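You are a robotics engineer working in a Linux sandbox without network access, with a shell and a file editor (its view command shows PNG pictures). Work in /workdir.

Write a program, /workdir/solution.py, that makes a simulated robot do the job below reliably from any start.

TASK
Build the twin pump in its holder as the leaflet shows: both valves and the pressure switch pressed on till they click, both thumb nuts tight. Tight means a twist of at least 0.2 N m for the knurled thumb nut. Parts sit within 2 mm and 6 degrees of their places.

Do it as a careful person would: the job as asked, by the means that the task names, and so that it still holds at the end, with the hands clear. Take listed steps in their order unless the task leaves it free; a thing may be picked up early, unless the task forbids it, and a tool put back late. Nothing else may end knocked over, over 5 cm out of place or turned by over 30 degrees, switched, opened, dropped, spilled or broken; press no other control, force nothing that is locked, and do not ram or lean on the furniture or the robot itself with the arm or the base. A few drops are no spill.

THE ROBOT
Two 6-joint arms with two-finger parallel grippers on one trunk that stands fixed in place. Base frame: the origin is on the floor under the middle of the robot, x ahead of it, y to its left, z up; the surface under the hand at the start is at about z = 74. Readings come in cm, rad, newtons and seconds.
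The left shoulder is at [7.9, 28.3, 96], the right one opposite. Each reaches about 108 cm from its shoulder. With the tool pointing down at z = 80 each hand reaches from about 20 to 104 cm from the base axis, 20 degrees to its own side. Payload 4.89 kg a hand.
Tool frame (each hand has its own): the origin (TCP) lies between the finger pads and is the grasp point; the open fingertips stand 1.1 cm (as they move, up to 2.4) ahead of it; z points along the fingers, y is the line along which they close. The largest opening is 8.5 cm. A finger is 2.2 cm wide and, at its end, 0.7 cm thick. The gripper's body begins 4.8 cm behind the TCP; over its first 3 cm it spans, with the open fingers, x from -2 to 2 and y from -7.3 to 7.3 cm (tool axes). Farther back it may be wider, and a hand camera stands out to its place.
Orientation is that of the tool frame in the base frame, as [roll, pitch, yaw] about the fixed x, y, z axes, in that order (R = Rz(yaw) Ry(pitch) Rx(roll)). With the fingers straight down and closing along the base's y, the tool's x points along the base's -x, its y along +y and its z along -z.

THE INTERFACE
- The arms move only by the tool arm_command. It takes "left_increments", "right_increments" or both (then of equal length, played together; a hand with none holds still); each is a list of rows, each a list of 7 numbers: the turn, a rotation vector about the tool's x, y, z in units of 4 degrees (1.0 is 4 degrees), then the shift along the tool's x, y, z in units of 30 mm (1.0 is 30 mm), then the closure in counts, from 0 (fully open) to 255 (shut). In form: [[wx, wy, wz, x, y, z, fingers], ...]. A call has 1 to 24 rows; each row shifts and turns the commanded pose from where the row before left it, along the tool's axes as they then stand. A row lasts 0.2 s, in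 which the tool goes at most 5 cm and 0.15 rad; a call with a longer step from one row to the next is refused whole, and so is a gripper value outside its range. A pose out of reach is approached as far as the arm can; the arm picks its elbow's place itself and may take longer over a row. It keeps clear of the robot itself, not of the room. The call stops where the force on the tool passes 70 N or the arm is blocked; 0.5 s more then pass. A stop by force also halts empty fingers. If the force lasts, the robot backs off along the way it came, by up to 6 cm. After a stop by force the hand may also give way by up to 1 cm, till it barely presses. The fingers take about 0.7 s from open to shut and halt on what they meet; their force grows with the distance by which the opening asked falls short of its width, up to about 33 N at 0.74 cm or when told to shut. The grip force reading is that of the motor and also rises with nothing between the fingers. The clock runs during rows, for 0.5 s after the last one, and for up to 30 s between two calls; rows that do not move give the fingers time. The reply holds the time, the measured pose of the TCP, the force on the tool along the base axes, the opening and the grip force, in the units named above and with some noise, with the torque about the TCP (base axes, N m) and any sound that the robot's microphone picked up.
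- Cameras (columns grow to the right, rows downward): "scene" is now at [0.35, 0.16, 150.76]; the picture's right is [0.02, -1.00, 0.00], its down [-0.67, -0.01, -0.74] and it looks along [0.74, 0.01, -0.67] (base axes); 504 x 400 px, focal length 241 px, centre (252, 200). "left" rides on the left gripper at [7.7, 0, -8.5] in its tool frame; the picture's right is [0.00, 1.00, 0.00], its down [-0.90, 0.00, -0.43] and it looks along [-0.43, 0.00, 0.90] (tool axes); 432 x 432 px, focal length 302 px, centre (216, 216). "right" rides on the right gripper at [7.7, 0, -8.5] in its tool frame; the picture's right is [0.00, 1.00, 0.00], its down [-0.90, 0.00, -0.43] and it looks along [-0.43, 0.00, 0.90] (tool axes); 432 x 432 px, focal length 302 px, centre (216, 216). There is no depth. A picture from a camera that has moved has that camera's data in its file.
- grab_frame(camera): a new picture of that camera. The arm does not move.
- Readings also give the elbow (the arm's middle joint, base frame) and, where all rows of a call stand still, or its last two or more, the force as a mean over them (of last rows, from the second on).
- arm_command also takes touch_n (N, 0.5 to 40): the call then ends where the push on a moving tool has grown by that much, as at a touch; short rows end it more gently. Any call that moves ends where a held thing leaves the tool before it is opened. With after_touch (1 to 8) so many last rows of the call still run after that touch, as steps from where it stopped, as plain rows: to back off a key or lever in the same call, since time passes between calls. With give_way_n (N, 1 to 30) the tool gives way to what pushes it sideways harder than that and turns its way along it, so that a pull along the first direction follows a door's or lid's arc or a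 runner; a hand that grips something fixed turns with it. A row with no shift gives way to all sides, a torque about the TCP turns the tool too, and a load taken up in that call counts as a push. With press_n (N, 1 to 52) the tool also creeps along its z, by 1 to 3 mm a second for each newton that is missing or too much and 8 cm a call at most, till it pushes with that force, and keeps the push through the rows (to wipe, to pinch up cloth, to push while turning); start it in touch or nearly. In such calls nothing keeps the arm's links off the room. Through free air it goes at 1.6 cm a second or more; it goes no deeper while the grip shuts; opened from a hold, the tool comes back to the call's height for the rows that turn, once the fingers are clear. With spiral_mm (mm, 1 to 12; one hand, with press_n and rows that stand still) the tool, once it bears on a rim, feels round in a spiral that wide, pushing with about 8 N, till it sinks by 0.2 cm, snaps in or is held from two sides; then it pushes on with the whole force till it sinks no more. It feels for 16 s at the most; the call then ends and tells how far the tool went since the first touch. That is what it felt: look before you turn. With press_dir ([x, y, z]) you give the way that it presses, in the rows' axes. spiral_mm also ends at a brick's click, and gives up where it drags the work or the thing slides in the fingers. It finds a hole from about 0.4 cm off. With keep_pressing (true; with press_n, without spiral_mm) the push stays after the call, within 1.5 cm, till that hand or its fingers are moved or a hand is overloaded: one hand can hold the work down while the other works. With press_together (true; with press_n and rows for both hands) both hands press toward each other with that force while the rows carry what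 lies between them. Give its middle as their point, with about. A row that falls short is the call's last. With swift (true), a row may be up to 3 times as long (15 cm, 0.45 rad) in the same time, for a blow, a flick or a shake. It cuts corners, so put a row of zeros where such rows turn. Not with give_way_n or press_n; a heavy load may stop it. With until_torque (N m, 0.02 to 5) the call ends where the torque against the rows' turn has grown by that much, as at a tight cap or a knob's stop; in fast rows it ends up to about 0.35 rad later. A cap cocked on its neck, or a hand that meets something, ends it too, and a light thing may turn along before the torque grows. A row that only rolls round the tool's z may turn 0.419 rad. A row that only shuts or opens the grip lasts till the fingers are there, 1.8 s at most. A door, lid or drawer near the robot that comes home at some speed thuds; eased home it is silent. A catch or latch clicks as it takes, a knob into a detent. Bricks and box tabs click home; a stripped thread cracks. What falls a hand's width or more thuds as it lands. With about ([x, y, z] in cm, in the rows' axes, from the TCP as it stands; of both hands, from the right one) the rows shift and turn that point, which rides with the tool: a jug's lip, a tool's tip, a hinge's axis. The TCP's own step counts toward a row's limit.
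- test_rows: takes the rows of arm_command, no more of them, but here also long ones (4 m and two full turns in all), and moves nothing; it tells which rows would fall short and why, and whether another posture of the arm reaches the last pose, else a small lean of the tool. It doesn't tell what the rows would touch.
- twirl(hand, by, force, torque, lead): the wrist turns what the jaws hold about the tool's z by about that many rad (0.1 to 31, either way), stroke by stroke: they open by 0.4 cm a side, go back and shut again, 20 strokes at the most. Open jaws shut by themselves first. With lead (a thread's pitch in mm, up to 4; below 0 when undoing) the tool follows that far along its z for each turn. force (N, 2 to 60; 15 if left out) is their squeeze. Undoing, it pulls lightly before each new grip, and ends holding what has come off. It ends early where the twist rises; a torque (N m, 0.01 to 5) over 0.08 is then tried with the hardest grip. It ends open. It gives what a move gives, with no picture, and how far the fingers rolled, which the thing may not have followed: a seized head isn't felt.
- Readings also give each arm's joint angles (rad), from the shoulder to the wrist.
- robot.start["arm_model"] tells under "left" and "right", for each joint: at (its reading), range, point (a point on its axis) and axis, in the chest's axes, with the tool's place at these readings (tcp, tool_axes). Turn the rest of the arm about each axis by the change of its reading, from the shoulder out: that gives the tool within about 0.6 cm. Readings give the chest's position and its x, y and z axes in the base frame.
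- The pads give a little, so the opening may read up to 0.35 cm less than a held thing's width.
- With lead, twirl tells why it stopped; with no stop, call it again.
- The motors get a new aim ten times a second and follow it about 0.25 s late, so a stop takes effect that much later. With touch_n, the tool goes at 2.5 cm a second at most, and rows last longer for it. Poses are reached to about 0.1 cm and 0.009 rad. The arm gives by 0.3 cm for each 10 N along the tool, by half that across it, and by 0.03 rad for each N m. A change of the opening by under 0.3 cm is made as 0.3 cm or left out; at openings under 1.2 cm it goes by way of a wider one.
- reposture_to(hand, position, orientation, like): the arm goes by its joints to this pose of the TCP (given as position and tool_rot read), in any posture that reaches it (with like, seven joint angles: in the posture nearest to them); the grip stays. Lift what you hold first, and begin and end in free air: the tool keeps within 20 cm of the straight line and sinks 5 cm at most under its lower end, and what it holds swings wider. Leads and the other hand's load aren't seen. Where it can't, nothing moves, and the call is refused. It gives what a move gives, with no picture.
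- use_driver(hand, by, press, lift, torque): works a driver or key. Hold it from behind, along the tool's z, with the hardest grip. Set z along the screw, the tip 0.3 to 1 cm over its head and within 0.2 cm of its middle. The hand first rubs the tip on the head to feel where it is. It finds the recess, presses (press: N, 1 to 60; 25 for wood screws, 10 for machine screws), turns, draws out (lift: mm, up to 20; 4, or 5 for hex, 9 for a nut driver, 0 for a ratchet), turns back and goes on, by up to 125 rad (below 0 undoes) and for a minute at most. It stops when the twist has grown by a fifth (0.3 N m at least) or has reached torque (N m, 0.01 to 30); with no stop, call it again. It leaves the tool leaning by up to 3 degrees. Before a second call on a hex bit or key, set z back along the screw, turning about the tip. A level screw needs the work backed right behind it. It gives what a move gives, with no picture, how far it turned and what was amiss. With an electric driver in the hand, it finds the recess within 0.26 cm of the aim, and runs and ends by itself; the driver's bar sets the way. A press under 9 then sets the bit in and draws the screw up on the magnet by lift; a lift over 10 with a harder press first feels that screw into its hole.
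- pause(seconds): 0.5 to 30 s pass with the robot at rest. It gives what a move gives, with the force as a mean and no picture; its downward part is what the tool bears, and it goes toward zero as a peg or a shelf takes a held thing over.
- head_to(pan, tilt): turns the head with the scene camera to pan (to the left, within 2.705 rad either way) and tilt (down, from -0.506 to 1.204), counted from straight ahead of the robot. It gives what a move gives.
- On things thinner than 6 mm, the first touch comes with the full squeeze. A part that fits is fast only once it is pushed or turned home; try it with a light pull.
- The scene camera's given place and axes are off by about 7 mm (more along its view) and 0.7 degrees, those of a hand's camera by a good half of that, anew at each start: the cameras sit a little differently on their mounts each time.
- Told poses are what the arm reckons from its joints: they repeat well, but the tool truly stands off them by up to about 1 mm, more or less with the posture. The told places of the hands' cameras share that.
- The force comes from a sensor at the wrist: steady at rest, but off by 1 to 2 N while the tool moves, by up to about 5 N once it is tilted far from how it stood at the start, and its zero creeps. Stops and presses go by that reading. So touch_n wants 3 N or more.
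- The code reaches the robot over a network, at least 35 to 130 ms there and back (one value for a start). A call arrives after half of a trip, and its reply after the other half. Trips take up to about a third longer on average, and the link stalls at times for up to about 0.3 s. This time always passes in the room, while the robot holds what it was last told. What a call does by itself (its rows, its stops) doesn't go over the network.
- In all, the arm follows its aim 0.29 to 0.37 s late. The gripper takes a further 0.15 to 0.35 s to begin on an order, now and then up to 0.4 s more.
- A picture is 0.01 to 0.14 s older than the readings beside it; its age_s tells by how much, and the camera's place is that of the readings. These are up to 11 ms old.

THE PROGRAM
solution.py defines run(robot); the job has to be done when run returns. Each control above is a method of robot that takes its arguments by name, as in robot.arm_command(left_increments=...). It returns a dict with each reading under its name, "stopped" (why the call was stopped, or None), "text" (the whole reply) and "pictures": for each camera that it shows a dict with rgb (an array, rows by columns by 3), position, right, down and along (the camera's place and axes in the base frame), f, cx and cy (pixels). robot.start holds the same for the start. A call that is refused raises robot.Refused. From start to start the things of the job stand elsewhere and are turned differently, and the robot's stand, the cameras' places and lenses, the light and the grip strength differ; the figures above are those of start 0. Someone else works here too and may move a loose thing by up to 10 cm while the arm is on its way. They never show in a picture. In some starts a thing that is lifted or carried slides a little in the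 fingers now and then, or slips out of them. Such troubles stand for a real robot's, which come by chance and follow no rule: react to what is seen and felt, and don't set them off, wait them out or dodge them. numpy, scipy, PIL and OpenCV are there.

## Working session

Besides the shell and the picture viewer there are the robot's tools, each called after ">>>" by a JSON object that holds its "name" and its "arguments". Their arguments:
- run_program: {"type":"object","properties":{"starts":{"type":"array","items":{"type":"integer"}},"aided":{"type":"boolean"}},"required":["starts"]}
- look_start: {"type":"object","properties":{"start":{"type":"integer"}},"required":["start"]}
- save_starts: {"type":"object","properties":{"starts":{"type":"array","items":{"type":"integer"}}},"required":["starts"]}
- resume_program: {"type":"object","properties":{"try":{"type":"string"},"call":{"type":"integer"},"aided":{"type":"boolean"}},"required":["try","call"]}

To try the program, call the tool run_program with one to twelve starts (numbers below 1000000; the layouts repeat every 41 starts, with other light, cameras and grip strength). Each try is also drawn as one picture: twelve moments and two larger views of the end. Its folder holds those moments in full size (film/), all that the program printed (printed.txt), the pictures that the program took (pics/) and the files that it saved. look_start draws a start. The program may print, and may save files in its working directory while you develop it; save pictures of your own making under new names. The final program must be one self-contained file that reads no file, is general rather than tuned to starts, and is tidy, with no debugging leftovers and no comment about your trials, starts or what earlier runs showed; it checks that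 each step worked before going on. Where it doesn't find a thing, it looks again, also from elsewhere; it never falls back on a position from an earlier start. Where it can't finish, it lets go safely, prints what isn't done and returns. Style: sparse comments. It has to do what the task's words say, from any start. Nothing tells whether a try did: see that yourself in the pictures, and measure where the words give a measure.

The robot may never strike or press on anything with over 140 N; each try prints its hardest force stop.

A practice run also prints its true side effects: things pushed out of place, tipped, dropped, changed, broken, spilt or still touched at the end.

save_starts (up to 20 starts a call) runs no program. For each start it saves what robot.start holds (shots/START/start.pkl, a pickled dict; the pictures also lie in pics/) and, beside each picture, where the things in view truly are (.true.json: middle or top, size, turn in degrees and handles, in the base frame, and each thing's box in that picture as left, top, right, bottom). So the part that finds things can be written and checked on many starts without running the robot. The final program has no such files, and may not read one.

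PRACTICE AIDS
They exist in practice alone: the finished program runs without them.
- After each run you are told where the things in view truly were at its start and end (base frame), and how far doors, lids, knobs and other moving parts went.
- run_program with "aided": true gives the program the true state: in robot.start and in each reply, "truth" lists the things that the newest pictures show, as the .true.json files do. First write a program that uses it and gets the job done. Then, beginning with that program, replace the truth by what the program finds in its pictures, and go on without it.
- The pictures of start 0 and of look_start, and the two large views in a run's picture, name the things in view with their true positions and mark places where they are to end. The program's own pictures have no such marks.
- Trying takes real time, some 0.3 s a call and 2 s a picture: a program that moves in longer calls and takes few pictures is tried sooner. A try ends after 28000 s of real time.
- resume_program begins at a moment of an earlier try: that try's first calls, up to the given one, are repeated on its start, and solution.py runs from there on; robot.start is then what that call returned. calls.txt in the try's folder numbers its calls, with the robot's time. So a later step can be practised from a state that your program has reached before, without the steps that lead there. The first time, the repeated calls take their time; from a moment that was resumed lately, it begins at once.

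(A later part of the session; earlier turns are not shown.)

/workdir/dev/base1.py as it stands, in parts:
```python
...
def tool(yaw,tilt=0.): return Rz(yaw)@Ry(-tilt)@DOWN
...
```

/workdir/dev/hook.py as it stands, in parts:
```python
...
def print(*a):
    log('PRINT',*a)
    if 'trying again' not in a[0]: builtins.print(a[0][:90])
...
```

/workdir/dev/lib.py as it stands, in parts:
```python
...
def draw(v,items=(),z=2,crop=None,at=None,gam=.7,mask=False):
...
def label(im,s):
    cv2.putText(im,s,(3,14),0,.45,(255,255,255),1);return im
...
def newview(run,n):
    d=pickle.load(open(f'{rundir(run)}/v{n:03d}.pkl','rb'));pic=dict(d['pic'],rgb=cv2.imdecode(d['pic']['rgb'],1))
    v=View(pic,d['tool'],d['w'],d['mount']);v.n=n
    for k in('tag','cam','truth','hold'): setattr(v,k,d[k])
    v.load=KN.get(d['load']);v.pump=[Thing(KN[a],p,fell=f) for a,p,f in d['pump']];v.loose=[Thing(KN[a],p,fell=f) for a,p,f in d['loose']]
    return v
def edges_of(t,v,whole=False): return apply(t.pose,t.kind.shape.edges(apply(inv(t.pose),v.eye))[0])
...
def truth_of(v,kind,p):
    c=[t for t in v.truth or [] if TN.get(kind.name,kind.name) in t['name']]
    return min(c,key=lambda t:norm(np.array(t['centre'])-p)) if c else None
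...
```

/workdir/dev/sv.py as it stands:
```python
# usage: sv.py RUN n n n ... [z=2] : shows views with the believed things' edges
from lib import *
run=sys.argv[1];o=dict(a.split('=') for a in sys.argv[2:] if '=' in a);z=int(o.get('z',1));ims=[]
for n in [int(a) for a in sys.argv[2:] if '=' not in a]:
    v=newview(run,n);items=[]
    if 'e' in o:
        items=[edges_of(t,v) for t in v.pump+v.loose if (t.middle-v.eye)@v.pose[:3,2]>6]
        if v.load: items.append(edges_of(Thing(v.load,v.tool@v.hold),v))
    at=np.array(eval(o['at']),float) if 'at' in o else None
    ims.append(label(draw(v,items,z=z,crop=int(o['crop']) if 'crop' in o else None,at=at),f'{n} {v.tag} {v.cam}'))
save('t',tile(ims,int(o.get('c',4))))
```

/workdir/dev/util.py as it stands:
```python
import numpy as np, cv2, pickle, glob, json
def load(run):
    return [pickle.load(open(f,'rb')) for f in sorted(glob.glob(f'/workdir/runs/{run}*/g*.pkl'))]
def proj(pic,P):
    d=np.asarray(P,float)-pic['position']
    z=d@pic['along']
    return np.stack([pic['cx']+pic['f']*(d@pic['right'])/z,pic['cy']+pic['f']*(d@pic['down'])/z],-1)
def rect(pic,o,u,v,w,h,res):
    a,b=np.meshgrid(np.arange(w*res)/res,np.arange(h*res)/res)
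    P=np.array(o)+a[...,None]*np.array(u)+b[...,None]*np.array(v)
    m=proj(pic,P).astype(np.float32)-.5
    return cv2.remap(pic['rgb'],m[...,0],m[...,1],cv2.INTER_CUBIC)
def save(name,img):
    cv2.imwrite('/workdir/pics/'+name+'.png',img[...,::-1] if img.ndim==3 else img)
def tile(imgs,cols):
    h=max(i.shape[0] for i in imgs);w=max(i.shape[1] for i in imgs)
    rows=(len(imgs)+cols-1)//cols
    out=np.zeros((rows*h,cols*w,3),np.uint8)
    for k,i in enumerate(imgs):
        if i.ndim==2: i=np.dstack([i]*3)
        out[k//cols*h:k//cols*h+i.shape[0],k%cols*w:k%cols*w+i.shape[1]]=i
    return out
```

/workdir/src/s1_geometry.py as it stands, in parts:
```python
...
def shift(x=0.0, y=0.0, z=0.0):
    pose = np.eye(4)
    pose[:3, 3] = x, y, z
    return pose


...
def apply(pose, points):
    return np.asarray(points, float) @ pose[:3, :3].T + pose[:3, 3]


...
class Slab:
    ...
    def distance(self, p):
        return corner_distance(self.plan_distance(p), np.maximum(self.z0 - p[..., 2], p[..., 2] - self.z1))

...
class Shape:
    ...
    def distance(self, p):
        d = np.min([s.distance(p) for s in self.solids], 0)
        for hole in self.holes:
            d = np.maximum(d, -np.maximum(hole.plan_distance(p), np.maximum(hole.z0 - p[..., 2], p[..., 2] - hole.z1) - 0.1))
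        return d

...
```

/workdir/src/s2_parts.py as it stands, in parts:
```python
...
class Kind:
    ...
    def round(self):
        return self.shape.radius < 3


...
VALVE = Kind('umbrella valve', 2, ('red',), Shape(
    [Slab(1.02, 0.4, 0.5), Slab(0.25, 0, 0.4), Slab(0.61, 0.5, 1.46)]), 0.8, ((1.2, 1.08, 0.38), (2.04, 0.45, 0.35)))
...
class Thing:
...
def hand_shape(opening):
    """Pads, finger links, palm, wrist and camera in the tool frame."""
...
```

View /workdir/pics/t.png

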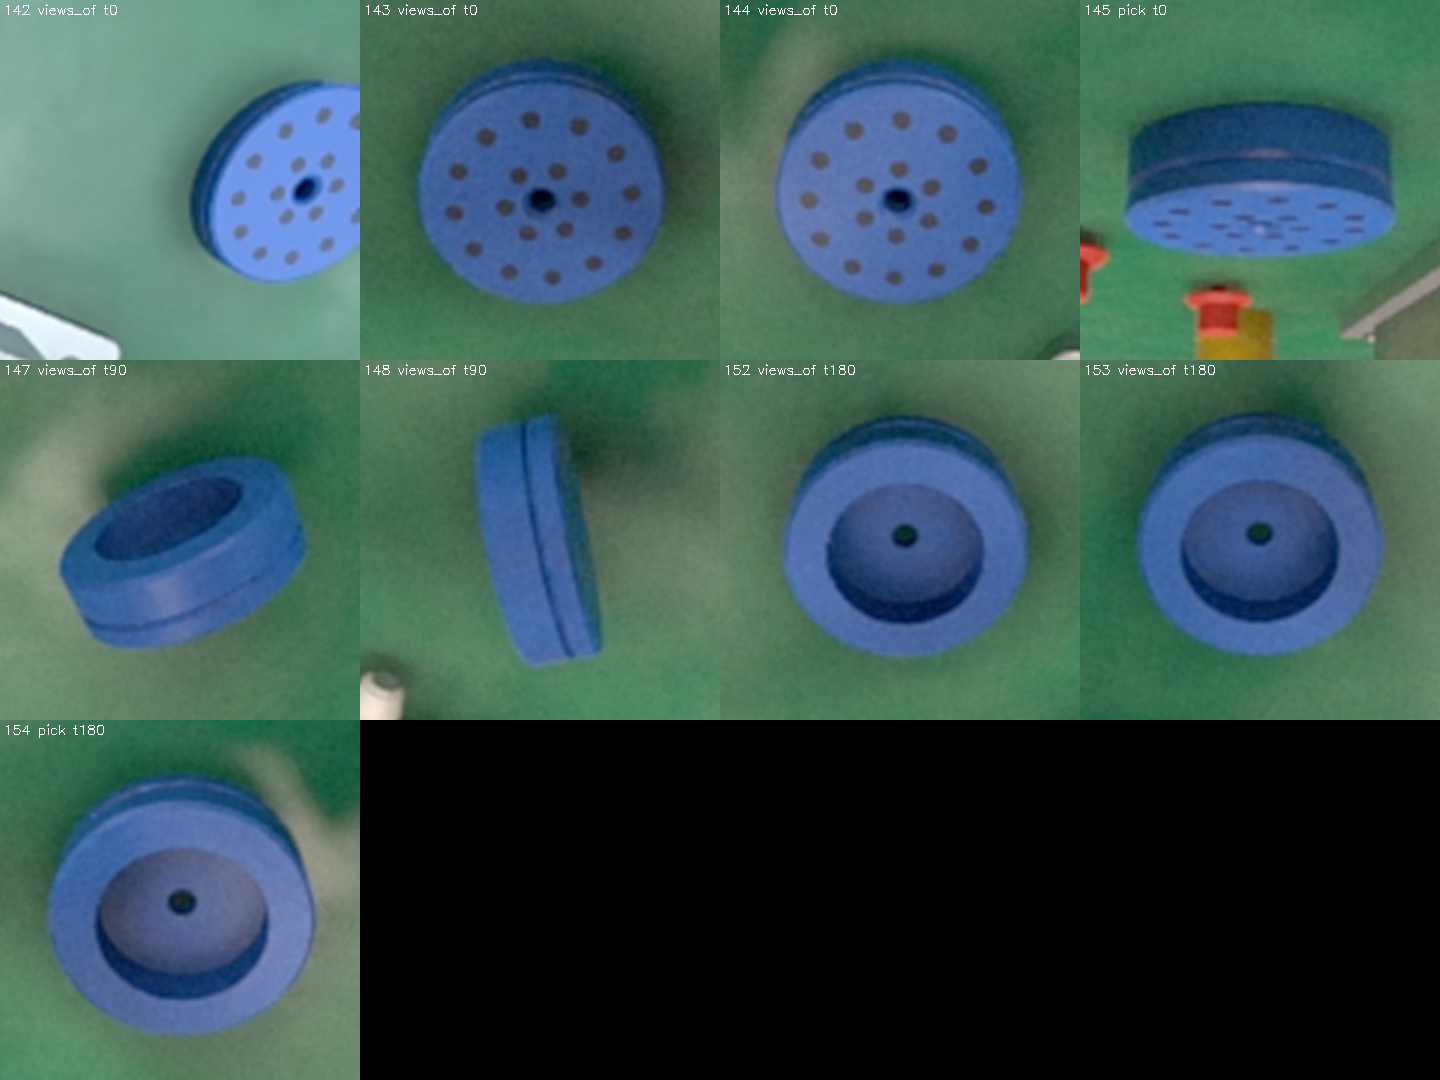

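```bash
cd /workdir/dev; ./lg 021_start3 190 | grep -v 'hover\|SPIRAL\|STUCK' | awk '/== motor/{p=1} /== umbrella valve 2.8/{p=0} /== gasket/{p=1} !p' | cut -d' ' -f2-; echo; ./lg 021_start6 190 | grep -v 'hover\|SPIRAL\|STUCK\|grasp' | awk '/== diaphragm 2.8/{p=1} /== valve plate 2.8/{p=0} /== umbrella valve 2.8/{p=1} /== gasket/{p=0} p' | cut -d' ' -f2-
```

```text
calibrated [69.57 -5.06 74.] y89.9 t0.0 0.85 [-0.03 0.17 0.28] [-0.01 -0.07 0.31]
calibrated [69.51 -5.05 74.] y89.6 t0.0 0.84 [-0.09 0.5 -0.04] [0.4 0.14 0.33]
MAP 20 motor unit [92. 21.] 0.42 MISSING []
grasp thumb nut left c6.7 [62.82 -1.88 76.77] y-22.5 l[0. -24.] open4.2 CROOKED
grasp pressure switch left c2.4 [61.02 -8.41 77.16] y-21.1 l[0. -0.] open4.4 square
grasp drive hub left c1.6 [76.74 -12.34 76.62] y-44.8 l[0. -0.] open3.6 square
grasp valve plate left c2.3 [71.81 7.77 76.81] y-60.5 l[-0. 0.] open6.2 square
grasp umbrella valve left c9.9 [73.13 2.98 77.58] y-132.2 l[-0. -18.] open2.8 CROOKED
seen [36, 37] thumb nut [63.52 -2.15 74.] y6.2 t0.0 s0.71 TRUE [63.5, -2.2] 74.0 y-67 t0
grasp thumb nut left c6.1 [62.93 -2.06 76.73] y-8.8 l[-0. -18.] open4.2 CROOKED
grasp thumb nut left c2.4 [63.52 -2.15 76.83] y-8.8 l[0. 0.] open4.2 square
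PRINT thumb nut: it is not where it was; trying again
seen [39, 40] thumb nut None TRUE [63.6, 5.9] 74.0 y-71 t0
found 41 43 thumb nut [64. 6.] 0.75
seen [44, 45, 46] thumb nut fell [63.56 5.94 74.] y2.8 t0.0 s0.67 TRUE [63.6, 5.9] 74.0 y-71 t0
grasp thumb nut left c1.7 [63.45 6.27 76.83] y-72.2 l[0. 0.] open4.2 square
seen [47, 48] umbrella valve [72.11 2.01 74.85] y-12.1 t0.0 s0.66 TRUE [72.1, 2.1] 74.8 y30 t0
grasp umbrella valve left c10.0 [73.23 2.74 77.78] y-147.1 l[-0. -18.] open2.8 CROOKED
grasp umbrella valve left c2.4 [72.11 2.01 77.98] y-102.1 l[0. 0.] open2.8 square
held 50 [-0.04 -0.12 3.09] up[0.1 -0.1] y0.3 w 1.16
set down [78.13 4.03 79.99] y-89.6 l[-0.2 0.1]
seen [51, 52] umbrella valve [78.1 4.03 74.] y-17.5 t0.0 s0.70 TRUE [78.1, 4.1] 74.0 y43 t0
== umbrella valve 2.8
seen [162, 163] umbrella valve [78.13 4.06 74.22] y-16.8 t0.0 s0.74 TRUE [78.1, 4.1] 74.0 y43 t0
grasp umbrella valve left c1.5 [78.13 4.06 77.35] y-106.8 l[0. 0.] open2.8 square
held 165 [0.01 -0.12 3.12] up[-0.1 -0.1] y-0.1 w 1.16
seat [69.71 -2.32 85.2] y89.7 t0.0 moved [0.08 0.01]
PRINT umbrella valve: it does not go in; trying again
set down [56.11 3.99 80.27] y-90.6 l[-0.1 0.]
seen [178, 179] umbrella valve [56.07 3.9 74.] y-0.1 t0.0 s0.74 TRUE [56.1, 3.9] 74.0 y58 t0
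grasp umbrella valve left c1.0 [56.07 3.9 77.13] y-75.1 l[0. 0.] open2.8 square
held 181 [-0. -0.15 3.13] up[0.1 0.3] y14.8 w 1.16
seat [69.46 -2.26 85.2] y89.7 t0.0 moved [-0.25 0.06]
lower ok [0.03 0.02 0.15] F [0. 0.3 0.1]
press 20 [69.63 -2.27 88.42] [0.01 -0.04 -0.06] [-1. 0.9 3.4]
! left snap [69.64 -2.26 88.29] y-90.1 l[0.8 -0.2] 1.21 [-4.73 3.43 26.41]
press 30 [69.66 -2.27 88.3] [0.03 0. -0.12] [0.4 0.1 4.7]
seen [184, 185] umbrella valve [69.59 -2.28 85.29] y93.6 t0.0 s0.66 TRUE [69.6, -2.2] 85.2 y44 t0
SEATED [-0.01 0.02 0.09] y3.8 t0.0
== umbrella valve -2.8
seen [186, 187] umbrella valve [103.13 -32.54 74.] y-0.0 t0.0 s0.84 TRUE [103.1, -32.5] 74.0 y-35 t0
grasp umbrella valve right c6.5 [102.49 -33.18 76.61] y45.0 l[0. -42.] open2.8 CROOKED
PRINT umbrella valve: the fingers missed it; trying again
seen [189, 190] umbrella valve [103.18 -32.53 74.] y-0.6 t0.0 s0.86 TRUE [103.1, -32.5] 74.0 y-35 t0
grasp umbrella valve right c6.9 [102.53 -33.17 76.61] y-135.6 l[0. 42.] open2.8 CROOKED
PRINT umbrella valve: the fingers missed it; trying again
seen [192, 193] umbrella valve [103.2 -32.55 74.] y0.6 t0.0 s0.85 TRUE [103.1, -32.5] 74.0 y-35 t0
grasp umbrella valve right c8.1 [102.63 -32.89 77.14] y30.6 l[0. -18.] open2.8 CROOKED
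held 195 [0.35 -0.14 3.28] up[-17.8 0.2] y31.8 w 1.16
set down [82.58 -44.75 80.17] y30.5 l[0.2 -18.1]
seen [196, 197] umbrella valve [83.95 -43.94 74.] y11.5 t0.0 s0.83 TRUE [83.9, -43.9] 74.0 y-34 t0
grasp umbrella valve right c1.4 [83.95 -43.94 77.13] y41.5 l[0. 0.] open2.8 square
held 199 [-0. -0.11 3.22] up[-0.1 0.2] y29.9 w 1.16
seat [69.64 -7.86 85.2] y89.7 t0.0 moved [-0.03 0.06]
lower ok [0.05 0.07 0.17] F [0.3 0.3 0.9]
! right snap [69.62 -7.8 88.39] y89.8 l[-0.2 -0.3] 1.21 [-2.39 -1.63 17.61]
press 20 [69.64 -7.79 88.41] [0.05 0.01 -0.18] [1. 0.6 3.7]
seen [202, 203] umbrella valve [69.59 -7.89 85.31] y107.6 t0.0 s0.68 TRUE [69.5, -7.9] 85.2 y14 t0
SEATED [-0.01 0.01 0.11] y17.8 t0.0

== diaphragm 2.8
seen [162, 163] diaphragm [57.2 4.66 74.] y18.3 t0.0 s0.68 TRUE [57.1, 4.7] 74.0 y-97 t0
held 165 [-0.04 -0.15 2.92] up[0.3 -0.2] y-34.2 w 1.33
seat [69.66 -7.22 83.8] y90.1 t0.0 moved [0.02 0.05]
lower ok [-0.01 0.05 -0.01] F [0. 0. -0.1]
seen [168, 169] diaphragm [69.59 -7.24 83.82] y71.5 t0.0 s0.70 TRUE [69.5, -7.2] 83.8 y-85 t0
SEATED [0.06 0.01 0.02] y-18.6 t0.0
== diaphragm -2.8
seen [170, 171] diaphragm [81.23 23.4 74.] y-11.7 t0.0 s0.67 TRUE [81.2, 23.4] 74.0 y-77 t0
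held 173 [0.04 0.07 2.96] up[0.1 0.2] y-44.0 w 1.33
seat [69.48 -12.88 83.8] y90.1 t0.0 moved [-0.13 0.02]
lower ok [-0.02 -0.01 0.02] F [-0.1 1.3 1.8]
seen [176, 177] diaphragm [69.42 -12.86 84.23] y89.1 t0.0 s0.62 TRUE [69.5, -12.9] 83.8 y-110 t0
NOT SEATED [-0.01 0.12 0.43] y-1.1 t0.0
PRINT diaphragm: the fingers missed it; trying again
seen [179, 180] diaphragm [69.5 -12.88 84.4] y90.0 t4.9 s0.63 TRUE [69.4, -12.9] 83.8 y-110 t0
NOT SEATED [-0.04 0.02 0.6] y-0.1 t4.9
PRINT diaphragm: the fingers missed it; trying again
seen [182, 183] diaphragm [69.57 -13.03 84.61] y84.6 t6.3 s0.59 TRUE [69.5, -12.9] 83.8 y-110 t0
NOT SEATED [-0.2 0.08 0.81] y-5.5 t6.3
PRINT diaphragm: the fingers missed it; trying again
seen [185, 186] diaphragm [69.63 -12.82 84.14] y101.2 t5.4 s0.65 TRUE [69.5, -12.9] 83.8 y-110 t0
SEATED [0.14 0.04 0.34] y11.1 t5.4
== umbrella valve 2.8
seen [203, 204] umbrella valve [73.65 -0.82 74.] y0.7 t0.0 s0.77 TRUE [73.7, -0.8] 74.0 y-89 t0
TOUCH [0.07 -0.03 2.97] [0.5 1.6 0.1] [-0.23, 0.09, -0.01] the force on the tool changed by as much as was asked; the commanded pose now lies on the row's line, as far along as the t
PRINT umbrella valve: the fingers met something; trying again
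seen [206, 207] umbrella valve [73.65 -0.84 74.] y4.6 t0.0 s0.77 TRUE [73.7, -0.8] 74.0 y-89 t0
PRINT umbrella valve: the fingers missed it; trying again
seen [209, 210] umbrella valve [73.68 -0.82 74.] y5.7 t0.0 s0.79 TRUE [73.7, -0.8] 74.0 y-89 t0
PRINT umbrella valve: the fingers missed it; trying again
seen [212, 213] umbrella valve [73.63 -0.8 74.] y24.0 t0.0 s0.67 TRUE [73.7, -0.8] 74.0 y-89 t0
PRINT umbrella valve: the fingers missed it; trying again
seen [215, 216] umbrella valve [73.65 -0.74 74.25] y35.8 t0.0 s0.71 TRUE [73.7, -0.8] 74.0 y-89 t0
held 218 [0.62 0.18 2.75] up[-37.9 0.] y0.1 w 1.15
set down [70.4 12.31 78.99] y-140.3 l[0.1 -40.9]
seen [219, 220] umbrella valve [67.35 9.93 74.19] y35.3 t23.8 s0.69 TRUE [67.7, 10.0] 73.5 y-86 t26
held 222 [-0.04 0.1 3.15] up[-0.1 -0.2] y-14.0 w 1.15
seat [69.48 -7.3 85.2] y89.6 t0.0 moved [-0.14 0.04]
lower ok [0.11 0.26 0.21] F [0.2 -0.3 0.3]
! left snap [69.64 -6.97 88.42] y-90.3 l[0.1 -0.7] 1.19 [-2.73 0.49 17.88]
press 20 [69.64 -6.96 88.43] [0.01 -0.05 -0.16] [-0.7 -1.8 4.7]
seen [227, 228] umbrella valve [69.53 -7.14 85.34] y89.5 t0.0 s0.62 TRUE [69.6, -7.1] 85.2 y162 t0
SEATED [-0.01 -0.04 0.14] y-0.1 t0.0
== umbrella valve -2.8
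seen [229, 230] umbrella valve [54.99 -31.38 74.] y-2.3 t0.0 s0.73 TRUE [54.9, -31.3] 74.0 y-178 t0
held 232 [-0.03 -0.1 3.09] up[-0.1 0.2] y-44.8 w 1.15
seat [69.54 -12.7 85.2] y89.6 t0.0 moved [0.05 0.02]
lower ok [0.07 0.05 0.15] F [0.1 1. 0.]
press 20 [69.5 -12.7 88.43] [-0.03 0. -0.01] [1.5 0.7 4.7]
! right snap [69.55 -12.66 88.27] y89.2 l[-0.7 -0.4] 1.19 [-2.89 -1.33 26.61]
press 30 [69.52 -12.67 88.29] [0.02 0.03 -0.14] [2. 0.4 2.]
seen [235, 236] umbrella valve [69.53 -12.74 85.3] y86.6 t0.0 s0.73 TRUE [69.4, -12.7] 85.2 y-129 t0
SEATED [0.01 0.01 0.1] y-3.0 t0.0
```

```bash
cd /workdir/dev && ./lg 021_start6 190 | grep 'grasp umbrella' ; sed -n '700,704p' ../runs/021_start6/calls.txt | cut -c1-200; python - <<'E'
from lib import *
ims=[]
for run,ns in (('021_start6',(205,208,211,214,217,218,219,222)),('021_start3',(188,191,195,199))):
  for n in ns:
    v=newview(run,n);t=truth_of(v,VALVE,v.tool[:3,3]);T=shift(*t['centre'][:2],74)
    ims.append(label(draw(v,[edges_of(Thing(VALVE,T),v)] if n in(188,217) else [],z=4,crop=330,at=np.array(t['centre'])),f"{n} {v.tag} t{t['tilt']} w{v.fingers.solids[0].y*2-.75:.1f}"))
print(t)
save('t',tile(ims,4))
E
```

```text
281#175 grasp umbrella valve left c4.0 [74.11 -0.24 77.25] y-117.0 l[0. -0.] open2.8 square
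928#534 grasp umbrella valve left c4.6 [74.14 -0.32 77.37] y-134.3 l[0. 0.] open2.8 square
942#543 grasp umbrella valve left c6.5 [73.81 0.06 76.61] y-100.4 l[-0. -42.] open2.8 CROOKED
960#553 grasp umbrella valve left c6.6 [73.82 0.08 76.61] y80.7 l[-0. 42.] open2.8 CROOKED
993#566 grasp umbrella valve left c7.2 [74.34 -0.23 76.61] y39.0 l[-0. 42.] open2.8 CROOKED
1019#578 grasp umbrella valve left c6.9 [74.6 -0.05 76.63] y-144.2 l[-0. -42.] open2.8 CROOKED
1048#593 grasp umbrella valve left c1.6 [68.5 10.45 77.05] y19.4 l[-2.1 23.7] open2.8 square
1124#629 grasp umbrella valve right c0.8 [54.99 -31.38 77.13] y42.7 l[0. 0.] open2.8 square
700 1251.6 s arm_command
701 1251.7 s grab_frame
702 1255.7 s arm_command
703 1255.8 s grab_frame
704 1258.1 s arm_command
{'name': 'umbrella valve', 'centre': [83.9, -43.9, 74.8], 'size': [2.0, 2.0, 1.5], 'yaw': -34.0, 'tilt': 4, 'foot_top_z': [73.9, 75.6]}
```

View /workdir/pics/t.png

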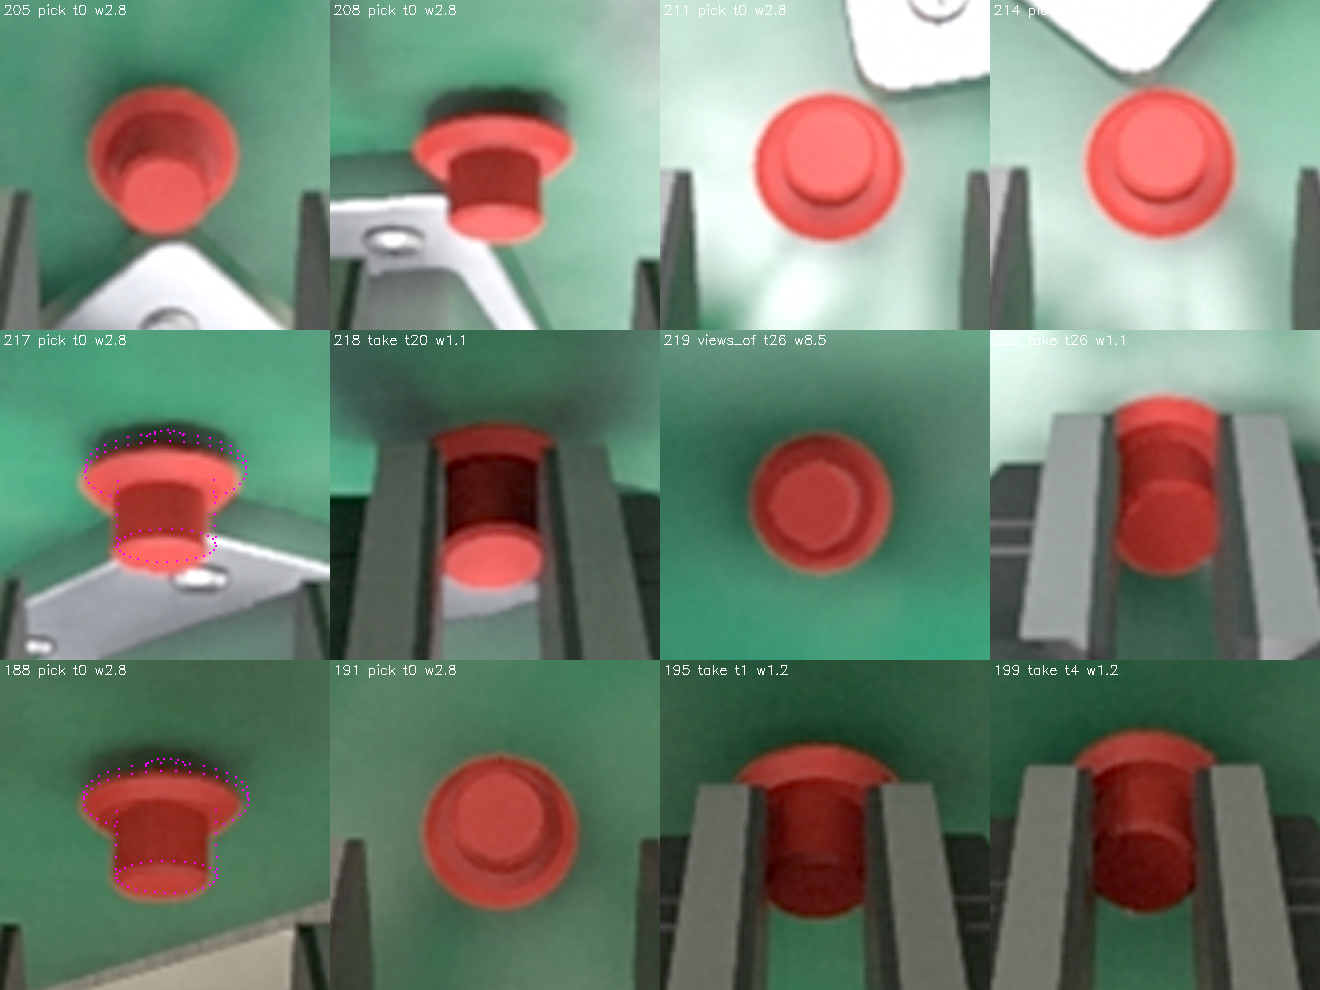

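```bash
cd /workdir/dev && grep -h TOUCH ../runs/02*/log.txt | cut -c1-130; sed -n '534,541p' ../runs/021_start6/calls.txt; python - <<'E'
from lib import *
v=newview('021_start6',205);print(v.tool)
for t in v.pump:
    p=apply(inv(v.tool)@t.pose,t.kind.shape.fine_skin);d=hand_shape(2.8).distance(p);print(t.kind.name,d.min().round(2),p[d.argmin()])
E
ls ../runs/021_start6/film | head -20; python sv.py 021_start6 204 205 206 c=3
```

```text
934#537  TOUCH [ 0.07 -0.03  2.97] [0.5 1.6 0.1] [-0.23, 0.09, -0.01] the force on the tool changed by as much as was asked; the c
534 928.0 s grab_frame
535 933.2 s arm_command
536 933.2 s grab_frame
537 934.4 s arm_command
538 935.2 s arm_command
539 936.4 s arm_command
540 938.8 s arm_command
541 938.8 s grab_frame
[[ 0.697  0.717  0.005 74.17 ]
 [ 0.717 -0.697  0.003 -0.29 ]
 [ 0.006  0.002 -1.    80.39 ]
 [ 0.     0.     0.     1.   ]]
holder 3.27 [-4.374  1.696  2.13 ]
motor unit 0.45 [-4.941 -1.045 -8.281]
drive hub 5.35 [-7.254  1.619 -1.912]
drive hub 9.4 [-11.271   5.401  -1.918]
bearing 5.15 [-7.097  1.605 -2.735]
bearing 8.82 [-10.794   5.413  -2.754]
wobble plate 4.47 [-6.462  1.532 -3.213]
wobble plate 8.3 [-10.443   4.724  -3.13 ]
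drive housing 2.44 [-4.441 -1.307 -4.433]
diaphragm 3.88 [-5.876  1.549 -3.861]
diaphragm 7.31 [-10.074   4.579  -4.382]
valve plate 2.97 [-5.964  1.217 -5.225]
valve plate 6.84 [-10.064   4.383  -5.327]
00_0s.png
01_47s.png
02_95s.png
03_150s.png
04_239s.png
05_374s.png
06_575s.png
07_748s.png
08_921s.png
09_1091s.png
10_1350s.png
11_1720s.png
```

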